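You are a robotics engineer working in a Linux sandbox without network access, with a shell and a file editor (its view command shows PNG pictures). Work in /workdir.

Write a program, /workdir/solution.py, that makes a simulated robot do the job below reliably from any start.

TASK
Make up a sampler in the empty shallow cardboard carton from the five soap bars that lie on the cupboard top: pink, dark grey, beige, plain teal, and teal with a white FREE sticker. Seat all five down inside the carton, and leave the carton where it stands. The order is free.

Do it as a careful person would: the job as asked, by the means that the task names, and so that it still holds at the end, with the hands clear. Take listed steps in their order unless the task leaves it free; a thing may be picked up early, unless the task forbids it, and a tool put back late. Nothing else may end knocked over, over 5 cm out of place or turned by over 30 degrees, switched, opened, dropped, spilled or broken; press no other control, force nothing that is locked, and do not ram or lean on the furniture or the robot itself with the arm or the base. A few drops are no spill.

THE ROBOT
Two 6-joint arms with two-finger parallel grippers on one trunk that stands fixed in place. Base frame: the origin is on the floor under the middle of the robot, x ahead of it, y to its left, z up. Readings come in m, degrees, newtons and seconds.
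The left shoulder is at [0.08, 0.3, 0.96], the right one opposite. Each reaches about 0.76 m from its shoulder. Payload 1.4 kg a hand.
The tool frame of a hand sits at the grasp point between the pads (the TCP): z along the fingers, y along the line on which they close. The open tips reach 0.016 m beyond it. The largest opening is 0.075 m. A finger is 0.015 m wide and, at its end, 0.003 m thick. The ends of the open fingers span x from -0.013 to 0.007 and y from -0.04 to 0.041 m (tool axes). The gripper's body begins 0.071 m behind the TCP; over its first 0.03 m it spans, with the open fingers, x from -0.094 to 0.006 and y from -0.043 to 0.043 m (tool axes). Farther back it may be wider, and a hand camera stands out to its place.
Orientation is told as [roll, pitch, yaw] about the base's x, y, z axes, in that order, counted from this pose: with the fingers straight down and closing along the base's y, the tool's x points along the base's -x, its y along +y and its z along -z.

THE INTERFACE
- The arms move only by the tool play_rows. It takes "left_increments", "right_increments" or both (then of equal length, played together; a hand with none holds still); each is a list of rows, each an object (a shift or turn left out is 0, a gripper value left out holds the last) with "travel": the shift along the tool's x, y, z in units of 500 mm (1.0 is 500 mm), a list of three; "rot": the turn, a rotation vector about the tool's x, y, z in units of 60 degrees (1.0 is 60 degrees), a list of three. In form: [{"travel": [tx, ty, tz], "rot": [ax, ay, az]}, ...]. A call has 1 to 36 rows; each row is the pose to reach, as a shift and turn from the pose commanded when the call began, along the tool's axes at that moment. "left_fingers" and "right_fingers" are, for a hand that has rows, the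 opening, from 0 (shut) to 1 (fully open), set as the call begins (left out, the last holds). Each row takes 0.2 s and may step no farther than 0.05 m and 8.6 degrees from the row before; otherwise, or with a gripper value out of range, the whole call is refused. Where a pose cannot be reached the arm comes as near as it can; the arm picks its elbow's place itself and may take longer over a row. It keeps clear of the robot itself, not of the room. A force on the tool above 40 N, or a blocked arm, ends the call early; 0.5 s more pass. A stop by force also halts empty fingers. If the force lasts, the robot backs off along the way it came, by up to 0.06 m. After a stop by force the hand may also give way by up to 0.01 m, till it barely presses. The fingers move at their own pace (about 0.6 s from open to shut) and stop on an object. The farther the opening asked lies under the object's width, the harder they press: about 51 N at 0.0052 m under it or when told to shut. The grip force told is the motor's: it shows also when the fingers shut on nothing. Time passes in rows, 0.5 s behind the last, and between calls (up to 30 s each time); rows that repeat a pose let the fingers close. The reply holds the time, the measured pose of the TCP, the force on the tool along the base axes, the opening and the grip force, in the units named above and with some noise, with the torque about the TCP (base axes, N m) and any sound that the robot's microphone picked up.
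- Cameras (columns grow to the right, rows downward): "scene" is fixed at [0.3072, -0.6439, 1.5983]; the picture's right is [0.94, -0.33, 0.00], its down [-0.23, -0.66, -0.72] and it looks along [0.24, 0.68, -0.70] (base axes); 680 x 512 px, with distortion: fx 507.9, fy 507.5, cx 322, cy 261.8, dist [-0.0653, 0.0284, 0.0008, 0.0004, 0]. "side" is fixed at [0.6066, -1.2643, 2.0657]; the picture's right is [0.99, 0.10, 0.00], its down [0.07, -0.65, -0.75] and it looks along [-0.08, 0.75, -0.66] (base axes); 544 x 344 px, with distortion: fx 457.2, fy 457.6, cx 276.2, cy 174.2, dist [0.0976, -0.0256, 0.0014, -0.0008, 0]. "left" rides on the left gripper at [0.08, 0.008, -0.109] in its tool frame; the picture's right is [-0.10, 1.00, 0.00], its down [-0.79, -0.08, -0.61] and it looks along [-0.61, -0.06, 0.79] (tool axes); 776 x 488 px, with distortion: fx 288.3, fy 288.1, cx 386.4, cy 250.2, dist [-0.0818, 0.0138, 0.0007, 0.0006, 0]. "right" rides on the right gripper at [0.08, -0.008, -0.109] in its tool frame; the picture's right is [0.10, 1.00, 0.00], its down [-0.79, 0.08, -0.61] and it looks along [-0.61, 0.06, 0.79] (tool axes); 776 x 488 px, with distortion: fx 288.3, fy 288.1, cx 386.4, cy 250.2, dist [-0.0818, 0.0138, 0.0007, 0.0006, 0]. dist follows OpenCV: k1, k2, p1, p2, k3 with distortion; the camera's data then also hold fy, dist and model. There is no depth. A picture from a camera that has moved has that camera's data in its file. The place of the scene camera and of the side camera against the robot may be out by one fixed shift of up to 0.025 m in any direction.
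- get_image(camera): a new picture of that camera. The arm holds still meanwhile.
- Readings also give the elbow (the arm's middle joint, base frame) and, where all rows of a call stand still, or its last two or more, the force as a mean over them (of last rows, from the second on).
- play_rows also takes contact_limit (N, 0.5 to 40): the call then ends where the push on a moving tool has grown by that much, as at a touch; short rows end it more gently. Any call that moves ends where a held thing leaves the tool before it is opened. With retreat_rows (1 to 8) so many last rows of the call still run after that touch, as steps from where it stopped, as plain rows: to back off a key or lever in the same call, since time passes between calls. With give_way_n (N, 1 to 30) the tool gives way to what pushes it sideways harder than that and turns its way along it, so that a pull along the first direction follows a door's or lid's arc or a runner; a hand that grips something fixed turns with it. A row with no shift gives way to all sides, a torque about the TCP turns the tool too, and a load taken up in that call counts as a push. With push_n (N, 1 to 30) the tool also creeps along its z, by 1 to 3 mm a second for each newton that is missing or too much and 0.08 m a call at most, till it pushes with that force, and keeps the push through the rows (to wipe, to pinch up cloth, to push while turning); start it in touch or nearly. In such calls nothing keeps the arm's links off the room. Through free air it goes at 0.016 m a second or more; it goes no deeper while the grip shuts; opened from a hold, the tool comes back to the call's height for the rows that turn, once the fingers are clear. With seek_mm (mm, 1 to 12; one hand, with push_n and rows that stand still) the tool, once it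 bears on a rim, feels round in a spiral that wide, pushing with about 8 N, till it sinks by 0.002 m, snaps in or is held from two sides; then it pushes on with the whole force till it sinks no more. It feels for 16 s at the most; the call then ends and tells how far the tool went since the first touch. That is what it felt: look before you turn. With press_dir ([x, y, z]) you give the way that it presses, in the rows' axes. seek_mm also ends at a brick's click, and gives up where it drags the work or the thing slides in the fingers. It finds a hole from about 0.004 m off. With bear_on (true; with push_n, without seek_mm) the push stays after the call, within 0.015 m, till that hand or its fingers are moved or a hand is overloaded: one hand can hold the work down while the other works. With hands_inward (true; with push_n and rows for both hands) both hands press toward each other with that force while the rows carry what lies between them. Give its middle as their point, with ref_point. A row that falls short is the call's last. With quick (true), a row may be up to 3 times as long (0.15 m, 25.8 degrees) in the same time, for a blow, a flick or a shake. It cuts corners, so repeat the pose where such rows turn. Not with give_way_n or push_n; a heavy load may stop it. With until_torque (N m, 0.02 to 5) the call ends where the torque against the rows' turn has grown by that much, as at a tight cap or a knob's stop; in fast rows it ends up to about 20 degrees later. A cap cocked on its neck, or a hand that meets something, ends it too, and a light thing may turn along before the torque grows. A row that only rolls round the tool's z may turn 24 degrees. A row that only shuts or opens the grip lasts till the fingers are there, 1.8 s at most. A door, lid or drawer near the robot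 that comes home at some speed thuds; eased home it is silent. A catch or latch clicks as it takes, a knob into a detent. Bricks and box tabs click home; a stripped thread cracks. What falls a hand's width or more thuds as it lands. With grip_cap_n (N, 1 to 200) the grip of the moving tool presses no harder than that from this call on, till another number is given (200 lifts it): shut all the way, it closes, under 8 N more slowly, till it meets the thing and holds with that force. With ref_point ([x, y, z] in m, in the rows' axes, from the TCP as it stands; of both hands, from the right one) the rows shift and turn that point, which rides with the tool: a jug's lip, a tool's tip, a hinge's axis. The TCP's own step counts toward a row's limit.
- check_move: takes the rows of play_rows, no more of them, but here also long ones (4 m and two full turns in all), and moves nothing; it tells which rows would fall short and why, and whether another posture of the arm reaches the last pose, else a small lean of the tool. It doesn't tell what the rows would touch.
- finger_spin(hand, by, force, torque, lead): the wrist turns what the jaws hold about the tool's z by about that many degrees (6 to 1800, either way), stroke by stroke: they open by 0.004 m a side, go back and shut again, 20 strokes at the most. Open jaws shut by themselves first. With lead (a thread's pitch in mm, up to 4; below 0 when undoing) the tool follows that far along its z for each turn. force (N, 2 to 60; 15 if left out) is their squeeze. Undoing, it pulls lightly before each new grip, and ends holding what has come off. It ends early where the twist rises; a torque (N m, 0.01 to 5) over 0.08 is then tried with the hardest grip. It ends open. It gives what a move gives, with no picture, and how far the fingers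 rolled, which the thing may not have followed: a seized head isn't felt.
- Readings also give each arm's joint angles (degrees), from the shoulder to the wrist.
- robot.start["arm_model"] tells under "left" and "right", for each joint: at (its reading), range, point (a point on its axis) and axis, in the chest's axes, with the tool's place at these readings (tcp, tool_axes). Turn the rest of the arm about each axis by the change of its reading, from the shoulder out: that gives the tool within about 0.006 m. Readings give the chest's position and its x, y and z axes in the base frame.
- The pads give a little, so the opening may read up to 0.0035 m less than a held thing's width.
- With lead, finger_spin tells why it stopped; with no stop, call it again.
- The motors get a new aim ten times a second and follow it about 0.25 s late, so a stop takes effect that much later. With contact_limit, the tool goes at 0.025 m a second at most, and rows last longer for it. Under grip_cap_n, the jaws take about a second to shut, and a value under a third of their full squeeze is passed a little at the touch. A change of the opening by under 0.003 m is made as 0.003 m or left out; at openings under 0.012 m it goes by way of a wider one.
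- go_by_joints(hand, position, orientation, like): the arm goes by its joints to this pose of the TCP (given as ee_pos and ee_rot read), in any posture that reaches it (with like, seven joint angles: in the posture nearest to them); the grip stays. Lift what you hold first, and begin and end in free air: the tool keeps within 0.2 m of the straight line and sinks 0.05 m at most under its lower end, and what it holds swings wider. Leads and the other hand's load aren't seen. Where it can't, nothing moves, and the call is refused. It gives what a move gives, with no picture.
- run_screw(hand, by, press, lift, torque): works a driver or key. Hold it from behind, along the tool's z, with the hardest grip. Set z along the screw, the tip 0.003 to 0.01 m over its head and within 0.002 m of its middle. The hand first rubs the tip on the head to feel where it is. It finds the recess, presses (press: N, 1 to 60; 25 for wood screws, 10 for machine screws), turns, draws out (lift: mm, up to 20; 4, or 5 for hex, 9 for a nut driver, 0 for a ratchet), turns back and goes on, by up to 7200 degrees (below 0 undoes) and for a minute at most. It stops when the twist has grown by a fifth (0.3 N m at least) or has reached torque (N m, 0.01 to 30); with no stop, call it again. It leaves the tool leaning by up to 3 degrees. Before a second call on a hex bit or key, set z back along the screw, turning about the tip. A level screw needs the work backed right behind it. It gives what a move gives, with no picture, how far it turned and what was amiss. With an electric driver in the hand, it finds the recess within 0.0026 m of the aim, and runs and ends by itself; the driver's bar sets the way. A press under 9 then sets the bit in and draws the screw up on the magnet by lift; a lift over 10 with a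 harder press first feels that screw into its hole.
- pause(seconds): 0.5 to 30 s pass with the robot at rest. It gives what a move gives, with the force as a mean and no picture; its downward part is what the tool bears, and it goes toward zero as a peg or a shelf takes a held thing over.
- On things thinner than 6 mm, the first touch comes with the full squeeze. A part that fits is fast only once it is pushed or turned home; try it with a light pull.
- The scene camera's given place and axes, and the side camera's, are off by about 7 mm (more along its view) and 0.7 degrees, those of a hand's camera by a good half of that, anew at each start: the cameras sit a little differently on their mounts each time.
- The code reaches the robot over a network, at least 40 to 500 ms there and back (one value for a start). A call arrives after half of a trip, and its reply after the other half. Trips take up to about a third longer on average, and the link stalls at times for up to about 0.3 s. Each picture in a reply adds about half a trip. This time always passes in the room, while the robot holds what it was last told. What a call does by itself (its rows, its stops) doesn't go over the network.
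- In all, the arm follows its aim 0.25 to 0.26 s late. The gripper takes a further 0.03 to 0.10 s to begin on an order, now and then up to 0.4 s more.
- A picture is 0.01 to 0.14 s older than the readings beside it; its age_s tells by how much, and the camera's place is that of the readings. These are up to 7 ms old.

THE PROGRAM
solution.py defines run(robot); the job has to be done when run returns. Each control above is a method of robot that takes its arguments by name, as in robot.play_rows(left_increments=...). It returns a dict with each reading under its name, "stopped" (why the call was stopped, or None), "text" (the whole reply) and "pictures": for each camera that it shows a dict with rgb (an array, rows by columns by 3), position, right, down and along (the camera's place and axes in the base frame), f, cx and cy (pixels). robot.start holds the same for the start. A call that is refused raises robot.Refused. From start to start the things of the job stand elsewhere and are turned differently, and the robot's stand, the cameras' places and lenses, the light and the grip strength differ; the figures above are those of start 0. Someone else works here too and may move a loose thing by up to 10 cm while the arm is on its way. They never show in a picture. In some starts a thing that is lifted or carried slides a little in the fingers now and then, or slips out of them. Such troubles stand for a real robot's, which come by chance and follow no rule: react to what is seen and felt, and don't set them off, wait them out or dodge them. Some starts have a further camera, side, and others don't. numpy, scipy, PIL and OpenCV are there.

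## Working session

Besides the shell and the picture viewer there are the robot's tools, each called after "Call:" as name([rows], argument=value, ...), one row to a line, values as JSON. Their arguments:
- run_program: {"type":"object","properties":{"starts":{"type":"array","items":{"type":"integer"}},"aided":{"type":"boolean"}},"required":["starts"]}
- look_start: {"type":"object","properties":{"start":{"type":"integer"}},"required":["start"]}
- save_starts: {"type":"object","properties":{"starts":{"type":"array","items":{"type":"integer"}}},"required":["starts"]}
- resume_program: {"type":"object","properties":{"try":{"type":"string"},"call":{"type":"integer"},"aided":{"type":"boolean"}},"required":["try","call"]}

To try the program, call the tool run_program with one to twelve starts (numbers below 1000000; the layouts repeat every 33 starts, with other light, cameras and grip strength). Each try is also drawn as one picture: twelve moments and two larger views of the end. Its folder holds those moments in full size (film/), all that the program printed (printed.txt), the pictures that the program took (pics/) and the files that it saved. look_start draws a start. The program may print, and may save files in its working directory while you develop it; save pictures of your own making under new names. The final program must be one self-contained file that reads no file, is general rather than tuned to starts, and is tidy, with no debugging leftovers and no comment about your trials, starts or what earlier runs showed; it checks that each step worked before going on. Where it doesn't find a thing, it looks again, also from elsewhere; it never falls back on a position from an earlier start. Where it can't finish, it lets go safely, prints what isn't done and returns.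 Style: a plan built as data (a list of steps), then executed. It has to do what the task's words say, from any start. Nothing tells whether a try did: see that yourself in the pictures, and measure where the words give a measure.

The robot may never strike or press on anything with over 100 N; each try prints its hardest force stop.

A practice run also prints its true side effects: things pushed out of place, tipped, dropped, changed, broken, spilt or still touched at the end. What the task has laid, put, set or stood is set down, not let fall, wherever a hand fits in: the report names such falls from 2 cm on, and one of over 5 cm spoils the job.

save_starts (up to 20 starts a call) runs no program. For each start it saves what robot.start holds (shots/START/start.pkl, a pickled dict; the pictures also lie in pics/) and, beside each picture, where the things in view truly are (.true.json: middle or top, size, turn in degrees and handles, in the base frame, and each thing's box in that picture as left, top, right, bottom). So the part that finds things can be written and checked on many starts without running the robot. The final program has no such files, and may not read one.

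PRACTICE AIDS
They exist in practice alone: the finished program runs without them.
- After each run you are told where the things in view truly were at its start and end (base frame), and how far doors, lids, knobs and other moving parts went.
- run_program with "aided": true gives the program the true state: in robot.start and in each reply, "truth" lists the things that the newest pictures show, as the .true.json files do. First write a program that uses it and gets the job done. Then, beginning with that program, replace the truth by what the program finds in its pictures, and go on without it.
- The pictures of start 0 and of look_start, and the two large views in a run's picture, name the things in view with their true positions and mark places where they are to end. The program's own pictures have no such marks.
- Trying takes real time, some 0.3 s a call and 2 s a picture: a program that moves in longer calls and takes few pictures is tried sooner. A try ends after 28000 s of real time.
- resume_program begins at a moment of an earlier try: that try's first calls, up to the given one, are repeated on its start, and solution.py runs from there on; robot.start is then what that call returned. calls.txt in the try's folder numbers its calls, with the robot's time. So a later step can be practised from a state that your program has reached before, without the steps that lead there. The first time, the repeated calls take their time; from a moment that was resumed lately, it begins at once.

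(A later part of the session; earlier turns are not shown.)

```bash
cd /workdir/src; cat 40_reach* 60_motion*
```

```text
# ----------------------------------------------------------------------- reach and clearance

RELEASE = 0.067                               # opening at which a bar is let go
TIP_HEIGHT = 0.002                            # of the fingertips over a gripped bar's underside
# Boxes (least corner, greatest corner) round the hand's plate, motor, camera stalk and camera.
HAND_BOXES = (((-0.096, -0.046, -0.102), (0.008, 0.046, -0.071)),
              ((-0.080, -0.036, -0.210), (-0.008, 0.036, -0.102)),
              ((-0.008, -0.018, -0.148), (0.090, 0.018, -0.123)),
              ((0.073, -0.024, -0.136), (0.105, 0.024, -0.104)))


def box_edges(low, high):
    ends = lattice(*zip(low, high))
    return [(a, b) for a, b in itertools.combinations(ends, 2) if (a != b).sum() == 1]


@functools.lru_cache(maxsize=None)
def hand_points(width):
    """Points on the edges of the hand (tool frame)."""
    fingers = finger_points(width)
    edges = [pair for finger in fingers for a, b in zip(finger, finger[1:]) for pair in zip(a, b)]
    edges += [(piece[1], piece[3]) for finger in fingers for piece in finger[2:]]
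    body = [edge for box in HAND_BOXES for edge in box_edges(*box)]
    return np.vstack([fingers.reshape(-1, 3), along_edges(edges, 0.007)[0], along_edges(body, 0.012)[0],
                      *[lattice(*zip(*box)) for box in HAND_BOXES]])


BAR_POINTS = np.vstack([corners(BAR), along_edges([e for e in box_edges(-BAR, BAR) if e[0][2] == e[1][2]], 0.012)[0]])


def clearance(points, things, rise=3):
    """How far sets of points (..., n, 3) stay from things; height over them counts rise times."""
    least = np.full(points.shape[:-2], 0.05)
    for name, pose in things.items():
        half, local = half_of(name), put(inv(pose), points)
        beside = np.maximum(abs(local[..., 0]) - half[0], abs(local[..., 1]) - half[1])
        if name == "carton":
            beside = abs(beside + WALL / 2) - WALL / 2
        elif isinstance(name, Clutter):         # taken to be as tall as the carton
            half, beside = CARTON, name.distance(local)
        least = np.minimum(least, np.maximum(beside, rise * (local[..., 2] - half[2])).min(-1))
    return least


def lowest(poses, points):
    return (poses[..., 2, :3] @ points.T).min(-1) + poses[..., 2, 3]


def standing(poses, points, height):
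    """The poses moved up or down until the lowest of the points is at that height."""
    poses = poses.copy()
    poses[..., 2, 3] += height - lowest(poses, points)
    return poses


def squeeze(room, least, ample):
    """Cost of having little room: none from ample on, 1 at least, impossible below."""
    return np.where(room < least, np.inf, (np.maximum(ample - room, 0) / (ample - least)) ** 2)


def grip_pose(lean, offset):
    """The tool in the frame of a bar that it holds across its width, short of its middle."""
    pose = hand_pose((-offset, 0, 0), 0, np.radians(lean))
    return standing(pose, finger_points(2 * BAR[1]).reshape(-1, 3), TIP_HEIGHT - BAR[2])


GRIPS = [grip_pose(lean, offset) for lean in (0, 14, 26, 37, 46) for offset in (0, 0.018, 0.035)]
ENDS = rigid([(0, 0, 0), (0, 0, np.pi)])


# Least joint slack (radians), least and ample room (m), how much height counts as room, and by how much
# a finger may graze what lies beside a bar. A plan keeps something in hand for its execution.
Margins = namedtuple("Margins", "slack least ample rise graze", defaults=(0.01, 3, 0))
ROOMY, TIGHT, DOING = Margins(0.02, 0.003), Margins(0.005, 0.0015), Margins(-0.01, 0.0005)
WEDGING, WEDGED = TIGHT._replace(graze=0.002), DOING._replace(graze=0.0025)
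# A tool pose, the pose over it from which it is reached, and what that costs.
Option = namedtuple("Option", "cost tool over")


def hover(arm, tools, lifts, slack):
    """The poses lifted so, and drawn back towards the shoulder as far as the reach demands."""
    inward = arm.foot - tools[..., :3, 3]
    inward *= (1, 1, 0) / np.linalg.norm(inward[..., :2], axis=-1, keepdims=True)
    overs, short = tools.copy(), np.ones(len(tools), bool)
    for back in (0, 0.008, 0.016, 0.028, 0.045):
        overs[short, :3, 3] = (tools[:, :3, 3] + back * inward + lifts)[short]
        short[short] = arm.slack(overs[short]) < slack
    return overs, ~short


def rate(arm, tools, points, things, margins, ceiling=RIM, upward=UP):
    """The options of bringing the points, which ride with the tool, from over the ceiling down to each pose."""
    slack, least, ample, rise, _ = margins
    cost, overs = 0.6 * squeeze(arm.slack(tools), slack, 0.2), tools.copy()
    room, live = np.full(len(tools), -1.0), np.flatnonzero(np.isfinite(cost))
    if len(live):
        heights = tools[live, 2, :3] @ points.T + tools[live, 2, 3:]
        points = points[heights.min(0) < max(ceiling + 0.003 + ample / rise, heights.min(1).max() + 0.001)]
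        room[live] = clearance(put(tools[live], points), things, rise)
        live = live[room[live] >= least]
    if len(live):
        lifts = np.outer(np.maximum(ceiling + 0.014 - lowest(tools[live], points), 0.01), upward / upward[2])
        overs[live], reached = hover(arm, tools[live], lifts, slack)
        room[live[~reached]] = -1
        way = (overs - tools)[:, :3, 3]
        aslant = live[way[live, :2].any(1)]
        for share in (0.2, 0.4, 0.6, 0.8):
            passing = put(tools[aslant], points) + share * way[aslant, None]
            room[aslant] = np.minimum(room[aslant], clearance(passing, things))
    return Option(cost + 2 * squeeze(room, least, ample), tools, overs)


def cheapest(options, extra=0):
    cost = options.cost + extra
    return Option(*(column[cost.argmin()] for column in options._replace(cost=cost)))


def top_of(name, pose):
    return put(pose, corners(half_of(name)))[:, 2].max()


def above(things, height):
    """The things that stand up over this height."""
    return {name: pose for name, pose in things.items() if top_of(name, pose) > height + 0.008}


# Ways to set the open fingers round a bar (turn, roll, shift sideways, shift up, cost): squarely, as their
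# closing may turn it a little; or with one finger close along it, to get that into a narrow gap.
SQUARELY = np.array([(turn, 0, 0, 0, 3 * abs(turn)) for turn in np.radians([0, -7, 7])])
NARROWLY = np.array([(0, roll, side * (OPEN / 2 - BAR[1] - BAR[2] * abs(roll) - play), up, 0.005 / play + 3 * abs(roll))
                     for roll in np.radians([0, -5, 5, -9, 9])
                     for side, play, up in lattice((-1, 1), (0.002, 0.0035), (0, 0.006))])


def pick_option(arm, grip, bar, things, margins):
    """The best way to take a bar with this grip."""
    if bar[2, 2] < 0.55:
        return Option(np.inf, None, None)
    turn, roll, aside, up, awkward = np.tile(np.vstack([SQUARELY, NARROWLY]) if margins.graze else SQUARELY, (2, 1)).T
    ends, pivot = np.repeat(ENDS, len(turn) // 2, axis=0), rigid(shift=(grip[0, 3], 0, 0))
    bars = bar @ ends @ pivot @ rigid(np.outer(turn, UP)) @ inv(pivot)
    askew = rigid(np.outer(roll, (1, 0, 0)), np.outer(aside, (0, 1, 0))) @ grip
    hand, ground = hand_points(OPEN - 2 * margins.graze), max(lowest(bar, BAR_POINTS), TOP)
    things = above(things, ground)
    shallower = np.maximum(ground + TIP_HEIGHT - lowest(bars @ askew, hand), up) / bar[2, 2]
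    tools = bars @ rigid(shift=np.outer(shallower, UP)) @ askew
    options = rate(arm, tools, hand, things, margins, max(top_of("bar", bar), RIM), bar[:3, 2])
    room = clearance(put(bars, BAR_POINTS), things)
    jostling = squeeze(room if lies_flat(bar) else room - room[0], -0.004, 0)
    insecure = squeeze(-shallower, -0.009, -0.002) + 10 * abs(grip[0, 3])
    return cheapest(options, awkward + jostling + insecure)


# Ways to hold a bar askew while setting it down: pitch (far end up) and roll, in degrees.
SLANTS = [(pitch, roll) for pitch in (0, 7, -7) for roll in (0, 7, -7, 14, -14, 20, -20)
          if abs(pitch) + abs(roll) <= 21]
FINE_SLANTS = lattice(np.arange(-9, 11, 3), np.arange(-21, 22, 3.5))


def place_options(arm, grip, slots, things, margins, slants=SLANTS):
    """For each slot of one level, the best way to set down a bar that is held with this grip."""
    hand = hand_points(RELEASE)
    points, body = np.vstack([hand, put(inv(grip), BAR_POINTS)]), hand[hand[:, 2] < -0.05]
    things = above(things, slots[0, 2, 3] - BAR[2])
    best = Option(np.full(len(slots), np.inf), slots.copy(), slots.copy())
    for end, (pitch, roll) in itertools.product(ENDS, np.radians(slants)):
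        tool = standing(rigid((roll, 0, 0)) @ rigid((0, -pitch, 0)) @ grip, points, 0.0012 - BAR[2])
        fall = (tool @ inv(grip))[2, 3]
        if min(0.018 - fall, lowest(tool, body) + BAR[2] - 0.003) > 1.2 * margins.least:
            options = rate(arm, slots @ (end @ tool), points, things, margins)
            options.cost[:] += 70 * (fall - 0.0012)
            better = options.cost < best.cost
            for kept, new in zip(best, options):
                kept[better] = new[better]
    return best


# A stroke of the shut fingers: the spot (from the bar's middle), its travel, and whether they
# drag the bar by its top instead of pushing its side.
Stroke = namedtuple("Stroke", "spot travel drag")
# Attitudes of the shut hand for a stroke: heading against the arm's own, lean, roll (degrees).
ATTITUDES = np.radians(lattice(range(-60, 61, 8), (0, 15, 25, 30, *range(35, 60, 3)), range(-102, 103, 12)))


def attitudes_at(arm, point, roll_limit=np.pi):
    """Poses of the hand at a point that are not far out of reach."""
    heading, lean, roll = ATTITUDES[abs(ATTITUDES[:, 2]) < roll_limit].T
    poses = hand_pose(point, heading + bearing(arm, point), lean) @ rigid(np.outer(roll, UP))
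    return poses[arm.slack(poses) > -0.3]


def touching(arm, bar, spot):
    """Poses of the shut hand at a spot on a bar's side, how clumsy each is, and the way off the spot."""
    points, ground = hand_points(0.0), bar[2, 3] - BAR[2]
    tips, body = points[points[:, 2] > -0.05], points[points[:, 2] <= -0.05]
    spot = spot @ bar[:3, :3]
    axis = np.argmax(abs(spot) / BAR)
    outward, sideways = bar[:3, axis] * np.sign(spot[axis]), bar[:3, 1 - axis]
    contact = bar[:3, 3] + BAR[axis] * outward + spot[1 - axis] * sideways
    attitudes = attitudes_at(arm, contact)
    tools = np.concatenate([standing(attitudes, tips, ground + height) for height in (0.0065, 0.009)])
    placed = put(tools, tips) - contact
    depth = np.where(placed[..., 2] < BAR[2] + 0.001, -placed @ outward, -np.inf)
    leading = depth > depth.max(1, keepdims=True) - 0.003
    beside = (placed @ sideways * leading).sum(1) / leading.sum(1)
    tools[:, :3, 3] += np.outer(depth.max(1), outward) - np.outer(beside, sideways)
    clumsy = (60 * (lowest(tools, tips) - ground) + squeeze(lowest(tools, body) - ground, 0.006, 0.015)
              + 2 * np.maximum(tools[:, :3, 2] @ outward, 0) + abs(tools[:, :3, 2] @ sideways)
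              + squeeze(clearance(put(tools, body), {"bar": bar}), 0.003, 0.01))
    return tools[np.isfinite(clumsy)], clumsy[np.isfinite(clumsy)], outward


def pressing(arm, bar, spot):
    """The same for a spot on a bar's top, where the pads hold only if the hand is hardly rolled."""
    points, contact = hand_points(0.0), bar[:3, 3] + spot
    tools = attitudes_at(arm, contact, 0.5)
    placed = put(tools, points[points[:, 2] > 0.01])
    tools[:, :3, 3] += contact - placed[np.arange(len(tools)), placed[..., 2].argmin(1)]
    clumsy = (squeeze(lowest(tools, points[points[:, 2] <= -0.05]) - TOP, 0.018, 0.035)
              + 2 * abs(tools[:, 2, 1]) + np.linalg.norm(tools[:, :2, 2], axis=1))
    return tools[np.isfinite(clumsy)], clumsy[np.isfinite(clumsy)], UP / 2


def stroke_options(arm, bar, stroke, things, margins):
    """The best way to make a stroke, as the options of its beginning and its end; the hand may turn between them."""
    def rated(tools):
        wider = Margins(margins.slack, margins.least + 0.005, 0.022, 1)
        return rate(arm, tools, hand_points(0.0), things, wider, max(top_of("bar", bar), RIM))

    tools, clumsy, outward = (pressing if stroke.drag else touching)(arm, bar, stroke.spot)
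    if not len(tools):
        return [Option(np.inf, None, None)] * 2
    begins = rated(shifted(tools, 0.006 * outward))
    ends = rated(shifted(tools, stroke.travel)) if np.isfinite(begins.cost).any() else begins
    some = np.argsort(begins.cost + clumsy)[:150]
    turns = np.arccos(np.clip((np.einsum("aij,bij->ab", tools[some, :3, :3], tools[:, :3, :3]) - 1) / 2, -1, 1))
    costs = (begins.cost + clumsy)[some, None] / 2 + (ends.cost + clumsy) / 2 + turns + 3 * turns**2
    best, first, last = np.inf, 0, 0
    for row, end in zip(*np.unravel_index(np.argsort(costs, axis=None)[:60], costs.shape)):
        if costs[row, end] < best:
            between = rated(blend(begins.tool[some[row]], ends.tool[end], np.arange(1, 6) / 6))
            best, first, last = min((best, first, last), (costs[row, end] + between.cost.max(), some[row], end))
    return Option(best, begins.tool[first], begins.over[first]), Option(best, ends.tool[last], ends.over[last])


def bearing(arm, point):
    return np.arctan2(point[..., 1] - arm.foot[1], point[..., 0] - arm.foot[0])


def vantages(arm, point):
    """Tool poses from which the hand's camera has the point in open view, from three sides."""
    for heading in bearing(arm, point) + np.radians([0, 30, -30]):
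        for distance, slant in lattice((0.26, 0.31, 0.36, 0.42), np.radians(np.arange(22, 63, 8))):
            ray = np.array([np.sin(slant) * np.cos(heading), np.sin(slant) * np.sin(heading), -np.cos(slant)])
            pose = hand_pose((0, 0, 0), heading, slant - np.radians(17))
            pose = shifted(pose, point - distance * ray - (pose @ arm.mount)[:3, 3])
            if arm.slack(pose) > 0.05 and lowest(pose, hand_points(OPEN)) > RIM + 0.025:
                yield pose
                break


# ------------------------------------------------------------------------------------ motion

FRICTION = np.radians([0.2, 0.72, 0.3, 0.15, 0.3, 0.22])    # by how much each joint trails its aim


class Trouble(Exception):
    """A step went wrong, and the things may now lie anywhere."""


class Outdated(Trouble):
    """A step no longer fits the things as they have just been seen."""


class Driver:
    """Moves the arms to true poses, by way of their error models and readings."""

    def __init__(self, robot):
        self.robot, self.reply = robot, robot.start
        self.leads = {"left": np.zeros(6), "right": np.zeros(6)}

    def joints(self, arm):
        return arm.invert(arm.reading(self.reply))

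    def tool(self, arm):
        return arm.tool(self.joints(arm))

    def width(self, arm):
        return self.reply[arm.name + "_width"]

    def view(self, arm):
        return View(arm, self.robot.get_image(camera=arm.name)["pictures"][arm.name], self.width(arm))

    def led(self, arm, poses):
        """Steps to the poses, with each joint aimed ahead of its way by what friction holds it back."""
        joints, lead, steps = self.joints(arm), self.leads[arm.name], []
        origin = inv(arm.frames(joints + lead)[-1])
        for goal in arm.invert(np.array(poses)):
            joints, lead = goal, np.clip(lead + 2 * (goal - joints), -FRICTION, FRICTION)
            steps.append(unscrew(origin @ arm.frames(joints + lead)[-1]))
        self.leads[arm.name] = lead
        return steps

    def play(self, arm, poses, **options):
        """Pass through poses, given as they should read, and come to rest at the last."""
        poses = list(poses) + [poses[-1]]
        for first in range(0, len(poses), 36):
            steps = self.led(arm, poses[first:first + 36])
            rows = [{"travel": (s[3:] / 0.5).tolist(), "rot": (np.degrees(s[:3]) / 60).tolist()} for s in steps]
            try:
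                self.reply = self.robot.play_rows(**{arm.name + "_increments": rows}, **options)
            except self.robot.Refused as refusal:
                raise Trouble(f"the {arm.name} arm refused to move: {refusal}") from refusal
            if self.reply["stopped"]:
                raise Trouble(f"the {arm.name} arm was stopped: {self.reply['stopped']}")

    def follow(self, arm, way, stride, **options):
        """Play way(share), for share from 0 to 1, in as few rows as the stride allows."""
        for count in itertools.count(1):
            poses = [way(share) for share in np.linspace(0, 1, count + 1)]
            if all(np.all(np.less(apart(a, b), (stride, 4 * stride))) for a, b in zip(poses, poses[1:])):
                return self.play(arm, poses[1:], **options)

    def swing(self, arm, pose, points, ceiling):
        """Go by the joints, in an arc that keeps the points (tool frame) well over the ceiling."""
        begin, end = self.joints(arm), arm.joints_for(pose)
        length = max(apart(self.tool(arm), pose) * np.array([1, 0.1]))

        def way(share):
            joints = begin + share * (end - begin)
            tool = arm.tool(joints)
            lack = max(ceiling + 0.035 - lowest(tool, points), 0) * min(min(share, 1 - share) * length / 0.04, 1)
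            joints[1] -= lack / np.linalg.norm(tool[:2, 3] - arm.foot[:2])
            return arm.frames(joints)[-1]

        self.follow(arm, way, 0.023)

    def line(self, arm, pose, stride=0.015):
        begin, end = arm.reading(self.reply), arm.frames(arm.joints_for(pose))[-1]
        self.follow(arm, lambda share: blend(begin, end, share), stride)

    def settle(self, arm, pose, within=0.0015, tries=2):
        """Work off what the soft joints have left undone; tells how far off the tool remains."""
        for _ in range(tries):
            if np.all(np.less(apart(self.tool(arm), pose), (within, 7 * within))):
                break
            self.line(arm, pose)
        return gap(self.tool(arm), pose)

    def stages(self, arm, begin, end, shares):
        """Go along a line in stages, each of which makes up for what the last fell short."""
        for share in shares:
            self.line(arm, blend(begin, end, share))

    def drag(self, arm, pose):
        """Go along a line, bearing down lightly all the way."""
        begin, end = arm.reading(self.reply), arm.frames(arm.joints_for(pose))[-1]
        way = blend(begin, end, np.maximum(np.arange(-8, 17) / 16, 0))
        self.play(arm, way, push_n=2, press_dir=(-begin[2, :3]).tolist())

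    def fingers(self, arm, width, rows=4):
        share = float(np.clip(width / OPEN, 0, 1))
        self.play(arm, [arm.reading(self.reply)] * rows, **{arm.name + "_fingers": share})
        return self.width(arm)
```

```bash
cd /workdir/src; cat 70_job*
```

```text
# --------------------------------------------------------------------------------------- job

# Poses of the left hand (x, y, z, heading, lean); the right hand's are their mirror images.
PARK = (0.30, 0.40, 1.10, 10, 35)
SURVEY = ((0.42, 0.30, 1.06, 0, 25), (0.40, 0.33, 0.99, 25, 8), (0.46, 0.29, 1.00, -45, 25),
          (0.58, 0.24, 1.03, 0, 35), (0.50, 0.14, 1.02, 15, 35), (0.44, 0.14, 1.06, -35, 25))
SEARCH = ((0.36, 0.26, 1.04, 0, 5), (0.55, 0.36, 1.03, 10, 30), (0.62, 0.30, 1.02, -10, 42),
          (0.56, 0.08, 1.03, -25, 38), (0.42, 0.04, 1.03, -40, 12))
# Small departures from a planned place that may make setting down easier.
NUDGES = lattice(*[np.arange(-2, 3) * 0.003] * 2, np.radians([-3, 0, 3]))


def posture(arm, x, y, z, heading, lean):
    return hand_pose((x, y * arm.side, z), np.radians(heading) * arm.side, np.radians(lean))


def feasible(option, what):
    if np.isinf(option.cost):
        raise Outdated(f"there is no way to {what}")
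    return option


class Job:
    """Executes steps, and checks by sight and by feel that each has worked."""

    def __init__(self, robot):
        self.drive = Driver(robot)
        self.world = World([Arm(name, robot.start) for name in ("left", "right")])
        self.things = {}                      # as last seen, and as the arm that saw them has to take them
        self.held, self.grip = None, None     # the bar last taken, and while it is held the tool in its frame
        self.out = set(self.world.arms)       # the arms that are not parked
        self.slipped = {}                     # bars taken up and not set down since, and the tries to regain each

    # Getting about

    def load(self):
        """The points that ride with the working hand."""
        hand = hand_points(OPEN)
        return hand if self.grip is None else np.vstack([hand, put(inv(self.grip), BAR_POINTS)])

    def ceiling(self):
        return max([RIM, *(top_of(name, pose) for name, pose in self.world.poses().items() if name != "carton")])

    def rise(self, arm):
        """Lift the hand until it is clear of everything."""
        for _ in range(3):
            tool = self.drive.tool(arm)
            lack = self.ceiling() + 0.014 - lowest(tool, self.load())
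            if lack > 0.004:
                self.drive.line(arm, hover(arm, tool[None], lack * UP, 0)[0][0])

    def go(self, arm, pose):
        for other in self.out - {arm}:
            self.park(other)
        self.out.add(arm)
        self.rise(arm)
        self.drive.swing(arm, pose, self.load(), self.ceiling())

    def park(self, arm):
        self.rise(arm)
        self.drive.swing(arm, posture(arm, *PARK), self.load(), self.ceiling())
        self.out.discard(arm)

    def over(self, arm, option):
        """Come to rest over the place of an option."""
        if differ(self.drive.tool(arm), option.over, 0.025, 12):
            self.go(arm, option.over)
        self.drive.settle(arm, option.over, 0.003, 1)

    def down(self, arm, option, shares):
        self.drive.stages(arm, option.over, option.tool, shares)
        if self.drive.settle(arm, option.tool) > 0.008:
            raise Trouble(f"the {arm.name} hand did not get down to its place")

    def up(self, arm, option):
        self.drive.stages(arm, option.tool, option.over, (0.4, 1))
        self.rise(arm)

    # Looking

    def survey(self):
        """Look over the whole top with both hands, and from more places if something is missing."""
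        views = []
        for tour in (SURVEY, SEARCH):
            for arm in self.world.arms:
                closer = [pose for point in self.world.astray.values() for pose in vantages(arm, point)]
                for pose in [posture(arm, *pose) for pose in tour] + closer * (tour is SEARCH):
                    self.go(arm, shifted(pose, max(RIM + 0.045 - lowest(pose, self.load()), 0) * UP))
                    views.append(self.drive.view(arm))
            self.world.survey(views)
            if len(self.world.stays) > len(NAMES) and not self.world.astray:
                break

    def look(self, arm, search=False):
        """Take a picture from where the hand is; tells which things it shows."""
        reader, hiding = Reader(self.drive.view(arm)), []
        if self.grip is not None:
            grip = reader.fit_held(self.world.faces[self.held], self.grip)
            self.grip = self.grip if grip is None else grip
            hiding = [(arm.tool(reader.view.joints) @ inv(self.grip), BAR + 0.003)]
        shown = self.world.observe(reader, search, hiding)
        self.things = self.world.seen_from(reader.view)
        return shown

    def viewpoints(self, arm, name):
        """Pairs (arm, pose) from which to look at a thing; the other arm's help where little shows to this one."""
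        def hidden(viewer, tool):
            label = put(pose, lattice(*np.linspace(-LABEL_HALF, LABEL_HALF, 5).T, [BAR[2]]))
            return in_sight((tool @ viewer.mount)[:3, 3], label, self.world.solids([name])).mean() < 0.5

        pose, viewers = self.world.stays[name].pose, self.world.arms if self.grip is None else [arm]
        pairs = [(viewer, shifted(tool, max(self.ceiling() + 0.025 - lowest(tool, self.load()), 0) * UP))
                 for viewer in viewers for tool in vantages(viewer, pose[:3, 3])]
        return sorted(pairs, key=lambda pair: (name != "carton" and hidden(*pair), pair[0] is not arm))

    def find(self, arm, *names, from_here=True):
        """See things from where the hand is, or else from elsewhere."""
        shown = self.look(arm, search=self.grip is None) if from_here else set()
        for name in names:
            for viewer, pose in self.viewpoints(arm, name):
                if name not in shown:
                    self.go(viewer, pose)
                    shown |= self.look(viewer, search=self.grip is None)
            if name not in shown:
                raise Trouble(f"the {name} is not where it was")
        return self.things[names[0]]

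    def others(self, *names):
        return {name: pose for name, pose in self.things.items() if name not in names}

    # Steps

    def do(self, step):
        """Execute a step; tells whether the things now lie as the plan has foreseen."""
        before = self.things = self.world.flattened()
        if step.name in self.slipped:
            self.slipped[step.name] += 1
        try:
            {"carry": self.carry, "shove": self.shove}[step.action](step)
        except Trouble as trouble:
            if not isinstance(trouble, Outdated):
                self.world.lose(step.name, self.drive.tool(step.arm))
            raise
        after = self.world.flattened()
        foreseen = {**before, step.name: after["carton"] @ step.goal}
        return foreseen.keys() == after.keys() and not any(differ(after[n], foreseen[n], 0.004, 4) for n in after)

    def carry(self, step):
        """Take a bar to its goal; if that fails with the bar still in hand, put it back."""
        arm, name = step.arm, step.name
        origin, bar = self.approach(arm, name, step.how)
        try:
            self.take(arm, name, origin, bar)
            self.place(arm, name, step.goal)
        except Trouble:
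            if self.holds(arm):
                self.rise(arm)
                self.over(arm, origin)
                self.down(arm, origin, (0.3, 0.6, 0.85, 1))
                self.release(arm, name, origin, bar)
            raise

    def holds(self, arm):
        return self.grip is not None and abs(self.drive.width(arm) - 2 * BAR[1]) < 0.005

    def approach(self, arm, name, grip):
        """Bring the open fingers down round a bar; tells by which option, and where the bar lies."""
        def aim():
            for margins in (DOING, WEDGED)[:1 + (name in self.slipped or name in self.world.astray)]:
                option = pick_option(arm, grip, self.things[name], self.others(name), margins)
                if np.isfinite(option.cost):
                    break
            return feasible(option, f"take the {name} bar")

        self.over(arm, aim())
        for again in range(4):
            bar, option = self.find(arm, name), aim()
            self.over(arm, option)
            self.drive.stages(arm, option.over, option.tool, (0.3, 0.5))
            shown = self.look(arm, search=True)
            if (name in shown or again) and not differ(self.things[name], bar, 0.008, 6):
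                break
            self.rise(arm)
        else:
            raise Trouble(f"the {name} bar keeps moving")
        change = aligned(self.things[name], bar) @ inv(bar)
        option = Option(option.cost, change @ option.tool, change @ option.over)
        self.down(arm, option, (0.55, 0.85, 1))
        return option, change @ bar

    def take(self, arm, name, option, bar):
        self.drive.fingers(arm, 0)
        self.held, self.grip = name, gripped(inv(bar) @ self.drive.tool(arm))
        if not self.holds(arm):
            raise Trouble(f"the fingers did not close on the {name} bar")
        del self.world.stays[name], self.things[name]
        self.slipped[name] = 0
        self.up(arm, option)

    def place(self, arm, name, goal):
        """Set the held bar down at a goal in the carton's frame."""
        def slot():
            return self.things["carton"] @ goal

        def aim():
            slots = slot() @ rigid(np.outer(NUDGES[:, 2], UP), NUDGES * (1, 1, 0))
            departure = ((NUDGES / (0.005, 0.005, 0.07)) ** 2).sum(1)
            options = place_options(arm, self.grip, slots, self.things, DOING, FINE_SLANTS)
            return feasible(cheapest(options, departure), f"set the {name} bar down")

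        self.over(arm, aim())
        for _ in range(3):
            if in_carton(np.eye(4), goal):
                self.find(arm, "carton")
            else:
                self.look(arm)
            aimed, grip, option = slot(), self.grip, aim()
            self.over(arm, option)
            self.drive.stages(arm, option.over, option.tool, (0.15, 0.35))
            self.look(arm)
            if not self.holds(arm):
                raise Trouble(f"the {name} bar has slipped out")
            if not differ(slot(), aimed, 0.005, 3) and not differ(inv(self.grip), inv(grip), 0.004, 4):
                break
            self.rise(arm)
        change = slot() @ inv(aimed)
        option = Option(option.cost, change @ option.tool, change @ option.over)
        self.down(arm, option, (0.45, 0.7, 0.9, 1))
        self.release(arm, name, option, aimed)
        self.find(arm, name)

    def release(self, arm, name, option, slot):
        bar = self.drive.tool(arm) @ inv(self.grip)
        self.drive.fingers(arm, RELEASE)
        self.grip = None
        self.world.stays[name] = Stay(name, flat(*bar[:2, 3], slot[2, 3], yaw_of(bar)))
        self.world.astray.pop(name, None)
        self.slipped.pop(name, None)
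        self.up(arm, option)
        self.drive.fingers(arm, OPEN, 1)

    def shove(self, step):
        """Slide a bar with the shut fingers."""
        def check():
            if differ(self.things[name], planned, 0.008, 6):
                raise Outdated(f"the {name} bar has moved")

        arm, name, stroke = step.arm, step.name, step.how
        planned, names = self.things[name], [name, "carton"][:1 + in_carton(np.eye(4), step.goal)]
        bar = self.find(arm, *names, from_here=False)
        check()
        row = self.world.packed() if in_carton(self.things["carton"], bar) and not stroke.drag else [name]
        begin, end = stroke_options(arm, bar, stroke, self.others(*row), DOING)
        feasible(begin, f"shove the {name} bar")
        self.drive.fingers(arm, 0, 1)
        self.over(arm, begin)
        self.look(arm, search=True)
        check()
        self.down(arm, begin, (0.3, 0.6, 0.85, 1))
        if stroke.drag:
            self.drive.drag(arm, end.tool)
            self.rise(arm)
        else:
            count = 1 + int(gap(begin.tool, end.tool) / 0.016)
            self.drive.stages(arm, begin.tool, end.tool, np.arange(1, count + 1) / count)
            self.drive.settle(arm, end.tool, 0.003, 1)
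            self.up(arm, end)
        self.drive.fingers(arm, OPEN, 1)
        self.world.stays[name] = Stay(name, aligned(self.things["carton"] @ step.goal, bar))
        if not differ(self.find(arm, *names, from_here=False), bar, np.linalg.norm(stroke.travel) / 4, 5):
            raise Outdated(f"the {name} bar did not slide")

    def let_go(self):
        """Open the hands where they are, and take them out of the way."""
        self.grip = None
        for arm, _ in itertools.product(list(self.out), range(3)):
            with contextlib.suppress(Trouble):
                if arm in self.out:
                    if 0.01 < self.drive.width(arm) < RELEASE - 0.003:
                        self.drive.fingers(arm, RELEASE)
                    self.park(arm)
                    self.drive.fingers(arm, OPEN, 1)

    def undone(self):
        """The bars that are not known to lie seated in the carton."""
        poses = self.world.poses()
        return [name for name in NAMES
                if name not in poses or "carton" not in poses or level_of(poses["carton"], poses[name]) is None]


def gripped(tool):
    """The tool in the frame of a bar, once the closing fingers have centred and squared that."""
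    squared = rigid(np.cross(tool[:3, 1], (0, np.sign(tool[1, 1]), 0))) @ tool
    squared[:3, 3] = tool[:3, 3] * (1, 0, 1)
    return squared


def run(robot):
    job, failures, lost = Job(robot), [], True
    for _ in range(60):
        step = None
        try:
            if lost:
                job.survey()
            plan = Planner(job.world, failures, job.slipped).plan() if "carton" in job.world.stays else []
            if not plan and (lost or not job.undone()) or len(failures) > 12:
                break
            lost = not plan
            for step in plan:
                if not job.do(step):
                    break
        except Trouble as trouble:
            print(f"Planning anew: {trouble}.")
            failures += [step] if step else []
            lost = not isinstance(trouble, Outdated)
            job.let_go()
    job.let_go()
    undone = job.undone()
    print(f"Not seated in the carton: {', '.join(undone)}." if undone else "All five bars are seated in the carton.")
    for name in job.slipped:
        print(f"The {name} bar has slipped from the fingers and could not be taken up again.")
```

```bash
cd /workdir/src; cat 10_geometry* 30_world*
```

```text
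"""Pack five soap bars into the shallow carton, flat and in two layers.

The hand cameras find the bars (by their labels) and the carton (by its outline), and every
picture also refines a model of each arm's errors. From what has been seen a plan is built as a
list of steps. The steps are executed and checked one by one, and the plan is built anew
whenever the world turns out to differ from it.
"""
import contextlib
import functools
import itertools
from collections import namedtuple

import cv2
import numpy as np
from scipy.spatial.transform import Rotation

NAMES = ("pink", "dark grey", "beige", "plain teal", "stickered teal")
TOP = 0.86                                    # height of the cupboard top
BAR = np.array([0.0575, 0.0305, 0.0105])      # half sizes
CARTON = np.array([0.131, 0.079, 0.030])
WALL = 0.003
FLOOR, RIM = TOP + WALL, TOP + 2 * CARTON[2]
OPEN = 0.075
UP = np.array([0.0, 0.0, 1.0])


# ---------------------------------------------------------------------------------- geometry

def rigid(turn=(0, 0, 0), shift=(0, 0, 0)):
    """4 x 4 pose (or a stack of them) from a rotation vector and a shift."""
    turn, shift = np.broadcast_arrays(np.array(turn, float), np.array(shift, float))
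    pose = np.zeros(turn.shape[:-1] + (4, 4))
    pose[..., :3, :3] = Rotation.from_rotvec(turn.reshape(-1, 3).copy()).as_matrix().reshape(turn.shape + (3,))
    pose[..., :3, 3], pose[..., 3, 3] = shift, 1
    return pose


def screw(x):
    return rigid(x[:3], x[3:])


def unscrew(pose):
    return np.r_[Rotation.from_matrix(pose[:3, :3]).as_rotvec(), pose[:3, 3]]


def inv(pose):
    return np.linalg.inv(pose)


def put(pose, points):
    """Points given in the frame of pose, told in the frame that pose is given in."""
    return points @ np.swapaxes(pose[..., :3, :3], -1, -2) + pose[..., None, :3, 3]


def adjoint(pose):
    turn, shift = pose[:3, :3], pose[:3, 3]
    return np.block([[turn, np.zeros((3, 3))], [np.cross(shift, turn.T).T, turn]])


def flat(x, y, z, yaw):
    return rigid((0, 0, yaw), (x, y, z))


def yaw_of(pose):
    return np.arctan2(pose[..., 1, 0], pose[..., 0, 0])


def shifted(pose, by):
    return rigid(shift=by) @ pose


def blend(a, b, share):
    """Poses on the straight way from a to b."""
    share = np.asarray(share, float)[..., None]
    pose = a @ rigid(share * unscrew(inv(a) @ b)[:3])
    pose[..., :3, 3] = a[:3, 3] + share * (b[:3, 3] - a[:3, 3])
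    return pose


def apart(a, b):
    """Distance and angle between two poses."""
    step = unscrew(inv(a) @ b)
    return np.linalg.norm(step[3:]), np.linalg.norm(step[:3])


def gap(a, b):
    return np.linalg.norm(a[:3, 3] - b[:3, 3])


def aligned(pose, like):
    """The pose of a box, or that with its other end foremost, whichever is nearer to the given one."""
    return pose @ rigid(np.pi * UP * (pose[:3, 0] @ like[:3, 0] < 0))


def differ(a, b, distance, degrees):
    """Whether two poses of a bar or of the carton differ by more than that, either end foremost."""
    return not np.all(np.less(apart(aligned(a, b), b), (distance, np.radians(degrees))))


def lies_flat(pose):
    return pose[2, 2] > 0.99


def lattice(*axes):
    return np.stack(np.meshgrid(*axes, indexing="ij"), -1).reshape(-1, len(axes))


def corners(half):
    return lattice(*[(-h, h) for h in half])


def half_of(name):
    return CARTON if name == "carton" else BAR


def solids_of(name, pose):
    """A thing as a list of boxes (pose, half sizes)."""
    if name != "carton":
        return [(pose, BAR)]
    walls = []
    for axis, sign in itertools.product((0, 1), (-1, 1)):
        half, middle = CARTON.copy(), np.zeros(3)
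        half[axis], middle[axis] = WALL / 2, sign * (CARTON[axis] - WALL / 2)
        walls.append((pose @ rigid(shift=middle), half))
    return walls


class Arm:
    """Kinematics of one arm, with the errors between its readings and the truth."""

    AXES = np.array([[0, 0, 1], [0, 1, 0], [0, 1, 0], [0, 1, 0], [1, 0, 0], [0, 0, 1]], float)
    LINKS = np.array([[0.02, 0, 0], [0, 0, 0.264], [-0.06, 0, 0.245], [0, 0, 0.074],
                      [0, 0, 0], [0.044, 0, 0.1663]])
    LOW = np.radians([-100, -80, 31, -84, -80, -112])
    HIGH = np.radians([100, 110, 165, 84, 80, 112])
    # Spread of the errors: base (turn, shift), joint zeros, camera mount (turn, shift).
    SPREAD = np.r_[[0.015] * 3, [0.012] * 3, np.radians([1, 1.5, 1.5, 4, 4, 4]),
                   [0.006] * 3, [0.004] * 3]

    def __init__(self, name, start):
        self.name, self.side = name, 1 if name == "left" else -1
        self.foot = np.array([0.06, 0.3 * self.side, start["chest position"][2]])
        self.mount = inv(self.reading(start)) @ camera_pose(start["pictures"][name])
        self.base, self.zeros, self.seat = np.eye(4), np.zeros(6), np.eye(4)

    def reading(self, reply):
        turn = Rotation.from_euler("xyz", reply[self.name + "_ee_rot"], degrees=True)
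        return rigid(turn.as_rotvec(), reply[self.name + "_ee_pos"]) @ rigid((0, np.pi, 0))

    def frames(self, joints):
        frames = [rigid(shift=self.foot)]
        for turn, link in zip(rigid(self.AXES * joints[:, None]), rigid(shift=self.LINKS)):
            frames.append(frames[-1] @ turn @ link)
        return frames

    def invert(self, pose):
        """Joint angles of the ideal arm; out of reach, the elbow comes out straight."""
        turn = pose[..., :3, :3]
        wrist = pose[..., :3, 3] - turn @ self.LINKS[5] - self.foot
        swing = np.arctan2(wrist[..., 1], wrist[..., 0])
        cos, sin = np.cos(swing)[..., None], np.sin(swing)[..., None]
        ahead = cos * turn[..., 0, :] + sin * turn[..., 1, :]
        across = cos * turn[..., 1, :] - sin * turn[..., 0, :]
        pitch = np.arctan2(ahead[..., 2], turn[..., 2, 2]) % (2 * np.pi)
        out = np.hypot(wrist[..., 0], wrist[..., 1]) - self.LINKS[0, 0] - self.LINKS[3, 2] * np.sin(pitch)
        up = wrist[..., 2] - self.LINKS[3, 2] * np.cos(pitch)
        upper, fore = np.linalg.norm(self.LINKS[1:3], axis=1)
        bend = np.arccos(np.clip((out**2 + up**2 - upper**2 - fore**2) / (2 * upper * fore), -1, 1))
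        shoulder = np.arctan2(out, up) - np.arctan2(fore * np.sin(bend), upper + fore * np.cos(bend))
        elbow = bend - np.arctan2(self.LINKS[2, 0], self.LINKS[2, 2])
        return np.stack([swing, shoulder, elbow, pitch - shoulder - elbow,
                         -np.arcsin(np.clip(across[..., 2], -1, 1)),
                         np.arctan2(across[..., 0], across[..., 1])], -1)

    def tool(self, joints):
        """Where the tool truly is at these joint readings."""
        return self.base @ self.frames(joints + self.zeros)[-1]

    def camera(self, joints):
        return self.tool(joints) @ self.mount @ self.seat

    def joints_for(self, pose):
        return self.invert(inv(self.base) @ pose) - self.zeros

    def slack(self, pose):
        """How far the joints stay within their range, as read and in truth (radians)."""
        joints = self.joints_for(pose)
        return np.min([np.minimum(q - self.LOW, self.HIGH - q).min(-1)
                       for q in (joints, joints + self.zeros)], axis=0)


def camera_pose(picture):
    axes = np.column_stack([picture["right"], picture["down"], picture["along"]])
    return rigid(Rotation.from_matrix(axes).as_rotvec(), picture["position"])


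def hand_pose(point, heading, lean=0.0, tilt=0.0):
    """Tool pose whose fingers point down, leant towards heading and tilted sideways."""
    heading, lean, tilt = (np.asarray(a, float)[..., None] for a in (heading, lean, tilt))
    x, y, z = np.eye(3)
    return rigid(heading * z, point) @ rigid(tilt * x) @ rigid((np.pi - lean) * y)


# ------------------------------------------------------------------------------------- world

WOBBLE = np.repeat([0.003, 0.0008], 3)        # what the arm model leaves unexplained in one view
SURE = 0.92                                   # quality from which one fit is believed by itself
DOUBT = np.repeat([0.2, 0.03], 3)             # how wrong the first guess of a pose may be
# Where to seek a thing that has not been seen since it was moved.
JOLTS = rigid(np.outer([0, 0.18, -0.18, 0, 0, 0.36, -0.36], UP), np.outer([0, 0, 0, 0.01, -0.01, 0, 0], (0, 1, 0)))

# Planes in which a fallen bar's label may lie, about the place where it fell, and the grid laid in them.
FALLS = [rigid(heading * UP) @ rigid((tilt, 0, 0)) @ rigid(shift=offset * UP)
         for tilt, sides, layers in zip(np.radians([0, 25, 50, 85]), (1, 8, 10, 12), (2, 3, 5, 5))
         for heading in np.arange(sides) * 2 * np.pi / sides
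         for offset in (np.arange(layers) - layers / 2 + 0.5) * 0.035]
FALL_GRID = lattice(*[np.arange(-50, 51) * CELL] * 2).reshape(101, 101, 2)


class Stay:
    """A thing for as long as it lies in one place."""

    def __init__(self, name, pose, sighted=False):
        self.name, self.pose, self.first, self.sighted = name, pose, pose, sighted


class Sighting:
    """A fit as a whitened measurement of a pose in the camera's frame."""

    def __init__(self, stay, seen, fit):
        values, vectors = np.linalg.eigh(fit.hessian)
        values = np.sqrt(np.maximum(values, 1e-6))
        self.stay, self.seen, self.unseen = stay, seen, inv(seen)
        self.root, self.rest = (vectors * values).T, vectors.T @ fit.gradient / values

    def misfit(self, pose):
        return self.root @ unscrew(self.unseen @ pose) + self.rest

    def surprise(self, view):
        """By how many standard deviations this differs from what was known before."""
        pose = inv(view.pose) @ self.stay.pose
        slack = self.root @ np.c_[adjoint(inv(pose)) * 1.5 * WOBBLE, np.diag(np.repeat([0.015, 0.001], 3))]
        misfit = self.misfit(pose)
        return np.sqrt(misfit @ np.linalg.solve(np.eye(6) + slack @ slack.T, misfit))


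class World:
    """What is known of the things and of the arms' errors, fitted to all views together."""

    def __init__(self, arms):
        self.arms, self.views, self.stays, self.grippers = arms, [], {}, {}
        self.ground, self.clutter = np.zeros((0, 1, 2), np.float32), {}
        self.faces = dict.fromkeys(NAMES, FRONT)    # which face of each bar is up
        self.astray = {}                            # bars that may have tumbled, and about where

    def poses(self):
        return {name: stay.pose for name, stay in self.stays.items()}

    def flattened(self):
        """The poses of all things, with those that lie nearly flat laid exactly so."""
        rests = {name: self.resting(stay)[0] for name, stay in self.stays.items()}
        return self.clutter | {name: rests[name] if pose[2, 2] > 0.995 and gap(pose, rests[name]) < 0.006 else pose
                               for name, pose in self.poses().items()}

    def note_ground(self):
        """Widen the part of the top that is known to bear things."""
        feet = [put(pose, corners(half_of(name)))[:, None, :2]
                for name, pose in self.poses().items() if name == "carton" or abs(pose[2, 3] - TOP - BAR[2]) < 0.004]
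        self.ground = cv2.convexHull(np.float32(np.concatenate([self.ground, *feet])))

    def solids(self, but=()):
        return [box for name, stay in self.stays.items() if name not in but for box in solids_of(name, stay.pose)]

    def resting(self, stay):
        """The nearest pose in which the thing would lie flat on something, and how surely it does."""
        x, y, z = stay.pose[:3, 3]
        levels, spread = [TOP + half_of(stay.name)[2]], 1.0
        if stay.name != "carton" and "carton" in self.stays and in_carton(self.stays["carton"].pose, stay.pose):
            levels, spread = FLOOR + BAR[2] * np.array([1, 3, 5]), 4.0
        if stay.name in self.astray and not lies_flat(stay.first):
            spread = 200.0
        level = min(levels, key=lambda height: abs(height - z))
        return flat(x, y, level, yaw_of(stay.pose)), np.array([0.006, 0.006, 1, 1, 1, 0.0004]) * spread

    def solve(self, tolerances=(4, 4, 4)):
        """Robust least squares over the arms' errors, each view's wobble and each thing's pose."""
        stays = list({id(s.stay): s.stay for view in self.views for s in view.sightings}.values())
        sizes = [(arm, 18) for arm in self.arms] + [(item, 6) for item in self.views + stays]
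        ends = np.cumsum([size for _, size in sizes])
        place = {item: np.arange(end - size, end) for (item, size), end in zip(sizes, ends)}
        for tolerance in tolerances:
            hessian, gradient = np.eye(ends[-1]), np.zeros(ends[-1])

            def add(index, change, misfit, scale=np.inf):
                weighted = change.T / (1 + misfit @ misfit / scale**2)
                hessian[np.ix_(index, index)] += weighted @ change
                gradient[index] += weighted @ misfit

            for arm in self.arms:
                pivot = rigid(shift=arm.foot)
                errors = np.r_[unscrew(inv(pivot) @ arm.base @ pivot), arm.zeros, unscrew(arm.seat)]
                add(place[arm], np.diag(1 / arm.SPREAD), errors / arm.SPREAD)
                if arm in self.grippers:
                    own, mount = self.grippers[arm], arm.mount @ arm.seat
                    add(place[arm][12:], -own.root @ adjoint(mount), own.misfit(inv(mount)))
            for view in self.views:
                arm = view.arm
                add(place[view], np.diag(1 / WOBBLE), unscrew(view.wobble) / WOBBLE)
                frames = [adjoint(arm.base @ frame) for frame in arm.frames(view.joints + arm.zeros)[:6]]
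                moves = np.column_stack([frames[0], *[f[:, :3] @ axis for f, axis in zip(frames, arm.AXES)],
                                         adjoint(view.pose), adjoint(view.pose)])
                for sighting in view.sightings:
                    pose = sighting.stay.pose
                    add(np.r_[place[arm], place[view], place[sighting.stay]],
                        sighting.root @ np.c_[-adjoint(inv(pose)) @ moves, np.eye(6)],
                        sighting.misfit(inv(view.pose) @ pose), tolerance)
            for stay in stays:
                rest, spread = self.resting(stay)
                add(place[stay], np.diag(1 / spread), unscrew(inv(rest) @ stay.pose) / spread, tolerance)
                add(place[stay], np.diag(1 / DOUBT), unscrew(inv(stay.first) @ stay.pose) / DOUBT)
            step = -np.linalg.solve(hessian, gradient)
            for arm in self.arms:
                base, zeros, seat = step[place[arm]].reshape(3, 6)
                pivot = rigid(shift=arm.foot)
                arm.base = arm.base @ pivot @ screw(base) @ inv(pivot)
                arm.zeros, arm.seat = arm.zeros + zeros, arm.seat @ screw(seat)
            for view in self.views:
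                view.wobble = view.wobble @ screw(step[place[view]])
                view.locate()
            for stay in stays:
                stay.pose = stay.pose @ screw(step[place[stay]])

    def read(self, reader, search, hiding=()):
        """Fits of the things in one view: where they are expected, and with search wherever else."""
        def hides(fit, pose):
            return fit.name != "carton" and (overlap(pose, fit.pose) or sight_gap(reader.view, pose, fit.pose) < 0.012)

        fits = []
        for name, stay in self.stays.items():
            fit = reader.fit_carton if name == "carton" else functools.partial(reader.fit_bar, self.faces[name])
            solids = [*self.solids([name]), *hiding]
            tries = (fit(stay.pose @ jolt, solids) for jolt in JOLTS[:1 if stay.sighted else None])
            fits += itertools.islice(filter(None, tries), 1)
        for _, seed in reader.label_seeds(FRONT, rigid(shift=(TOP + 0.022) * UP)) if search else ():
            if not any(fit.quality > SURE and hides(fit, seed) for fit in fits):
                fits += filter(None, [reader.fit_bar(FRONT, seed, self.solids(but=NAMES))])
        return [fit for fit in fits if fit.name == "carton"
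                or not any(other.quality > fit.quality and hides(other, fit.pose) for other in fits)]

    def packed(self):
        """The bars in the carton, in its frame."""
        carton = self.poses().get("carton")
        return {name: inv(carton) @ pose for name, pose in self.poses().items()
                if name != "carton" and carton is not None and in_carton(carton, pose)}

    def begin(self, name, fit):
        """A new stay of a thing, where a fit shows it."""
        self.stays[name], self.faces[name] = Stay(name, fit.pose, sighted=True), fit.face
        return self.stays[name]

    def observe(self, reader, search=False, hiding=()):
        """Take in one more view and tell what it shows; a thing that has moved begins a new stay."""
        view, carton, packed = reader.view, self.stays["carton"], self.packed()
        expected, strays = {}, {}
        for fit in self.read(reader, search, hiding):
            there = [name for name, stay in self.stays.items()
                     if alike(name, stay.pose, fit, 0.014 if stay.sighted or fit.name not in name else 0.07)]
            if there:
                expected[there[0]] = fit
            elif fit.name == "carton" or fit.quality > SURE and fit.name in NAMES:
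                if fit.name not in packed or in_carton(carton.pose, fit.pose):
                    strays[fit.name] = fit
        fits = {**strays, **expected}
        for name, fit in fits.items():
            sighting = Sighting(self.stays.get(name), inv(view.pose) @ fit.pose, fit)
            known = sighting.stay and sighting.stay.sighted
            if not known or sighting.surprise(view) > (5 if fit.quality > 0.85 else 8):
                sighting.stay = self.begin(name, fit)
            view.sightings.append(sighting)
        self.views.append(view)
        self.solve()
        if self.stays["carton"] is not carton:
            self.stays.update({name: Stay(name, self.stays["carton"].pose @ pose)
                               for name, pose in packed.items() if name not in fits})
        return set(fits)

    def seen_from(self, view):
        """The things as the view's arm has to take them just there, its unexplained error included."""
        error = view.arm.camera(view.joints) @ inv(view.pose)
        return {name: error @ pose for name, pose in self.flattened().items()}

    def regroup(self, seen, before):
        """Make things of pairs (view, fit): one of those that agree, named by most of them."""
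        def agree(view, fit, best):
            ranged_amiss = fit.name == best.name and sight_gap(view, fit.pose, best.pose) < 0.028
            return alike(best.name, best.pose, fit, 0.1 if ranged_amiss else 0.035)

        groups, self.stays = [], {}
        for view, fit in sorted(seen, key=lambda pair: -pair[1].quality):
            group = next((group for group in groups if agree(view, fit, group[0][1])), None)
            groups.append([(view, fit)]) if group is None else group.append((view, fit))
        for group in sorted(groups, key=lambda g: -sum(fit.quality**12 for _, fit in g)):
            best = group[0][1]
            votes = {name: sum((fit.name == name) + 0.1 * (fit.name.split()[-1] in name) for _, fit in group)
                     + 3 * (name in before and alike(name, before[name], best, 0.014))
                     for name in (*NAMES, "carton") if name not in self.stays}
            name = max(votes, key=votes.get, default=None)
            clash = any(overlap(best.pose, pose) and abs(best.pose[2, 3] - pose[2, 3]) < 0.014
                        for other, pose in self.poses().items() if "carton" not in (name, other))
            if votes.get(name) and not clash and (len(group) > 1 or best.quality > SURE and votes[name] >= 1):
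                self.begin(name, best)
                for view, fit in group:
                    view.sightings.append(Sighting(self.stays[name], inv(view.pose) @ fit.pose, fit))

    def lose(self, name, hand):
        """Note that a bar may have tumbled: from where it lay, or else from the hand at this pose."""
        self.astray[name] = np.r_[self.poses().get(name, hand)[:2, 3], TOP + 0.037]

    def hunt(self, views, name):
        """Seek a fallen bar, whichever face it shows and however it leans; gives the fit that most views bear out."""
        def possible(pose, view):
            taken = [s.stay.pose for s in view.sightings if s.stay.name != "carton"]
            return (TOP + 0.003 < pose[2, 3] < RIM + 0.03 and all(sight_gap(view, pose, bar) > 0.02 for bar in taken)
                    and all(gap(pose, other) > 0.017 for known, other in self.poses().items() if known != "carton"))

        def support(fit):
            others = filter(None, (reader.fit_bar(fit.face, fit.pose, solids) for reader in readers))
            return sum(other.quality**8 for other in others if not differ(other.pose, fit.pose, 0.012, 12))

        point, solids, fits = self.astray[name], self.solids(), []
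        readers = map(Reader, sorted(views, key=lambda view: np.linalg.norm(view.pose[:3, 3] - point)))
        readers = [reader for reader in readers if reader.visible(point[None, None], []).all()][:12]
        for reader, face in itertools.product(readers, (FRONT, BACK)):
            seeds = [seed for plane in FALLS for seed in reader.label_seeds(face, shifted(plane, point), FALL_GRID)]
            seeds = [pose for _, pose in sorted(seeds, key=lambda seed: -seed[0]) if possible(pose, reader.view)]
            fits += [fit for fit in (reader.fit_bar(face, seed, solids) for seed in seeds[:8])
                     if fit and fit.name in name and possible(fit.pose, reader.view)]
        ranked = [(support(fit), fit) for fit in sorted(fits, key=lambda fit: -fit.quality)[:30]]
        total, best = max(ranked, key=lambda pair: pair[0], default=(0, None))
        return best if total > 0.6 else None

    def survey(self, views):
        """Take in views of a still scene afresh, going over them again as the arms become better known."""
        before, packed = self.poses(), self.packed()
        self.views += [view for view in views if view not in self.views]
        for arm in self.arms:
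            fit = arm not in self.grippers and fit_gripper([view for view in views if view.arm is arm])
            if fit:
                self.grippers[arm] = Sighting(None, fit.pose, fit)
                arm.seat = inv(fit.pose @ arm.mount)
        for turn in range(3):
            for view in views:
                view.sightings = []
                view.locate()
            self.regroup([(view, fit) for view in views for fit in self.read(Reader(view), turn < 2)], before)
            self.solve((1000, 300, 100, 30, 10, 4, 4))
            if turn < 2 and "carton" not in self.stays:
                pose = find_carton(np.mean([Reader(view).carton_votes() for view in views], axis=0))
                if pose is not None:
                    self.stays["carton"] = Stay("carton", aligned(pose, before.get("carton", pose)))
            for name in self.astray:
                fit = turn == 1 and name not in self.stays and self.hunt(views, name)
                if fit:
                    before[name] = self.begin(name, fit).pose
        self.astray = {name: point for name, point in self.astray.items()
                       if name not in self.stays or not lies_flat(self.stays[name].first)}
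        if "carton" in self.stays:
            for name, pose in packed.items():
                self.stays.setdefault(name, Stay(name, self.stays["carton"].pose @ pose))
            self.note_ground()
            self.clutter = {Clutter(views, self.poses(), self.ground): rigid(shift=(TOP + CARTON[2]) * UP)}


def alike(name, pose, fit, within):
    """Whether a fit may be of the thing that lies at this pose."""
    distance, angle = apart(pose, fit.pose)
    return (name == "carton") == (fit.name == "carton") and distance < within and angle < 0.5


def sight_gap(view, pose, other):
    """How far the nearer of two poses lies off the line of sight to the other."""
    rays = np.array([pose[:3, 3], other[:3, 3]]) - view.pose[:3, 3]
    return np.linalg.norm(np.cross(*rays)) / np.linalg.norm(rays, axis=1).max()


def overlap(pose, other):
    """Whether of two bars lying so one would hide the other's label."""
    return np.linalg.norm(pose[:2, 3] - other[:2, 3]) < 0.04


def in_carton(carton, pose):
    return (abs((inv(carton) @ pose)[:2, 3]) < CARTON[:2]).all()
```

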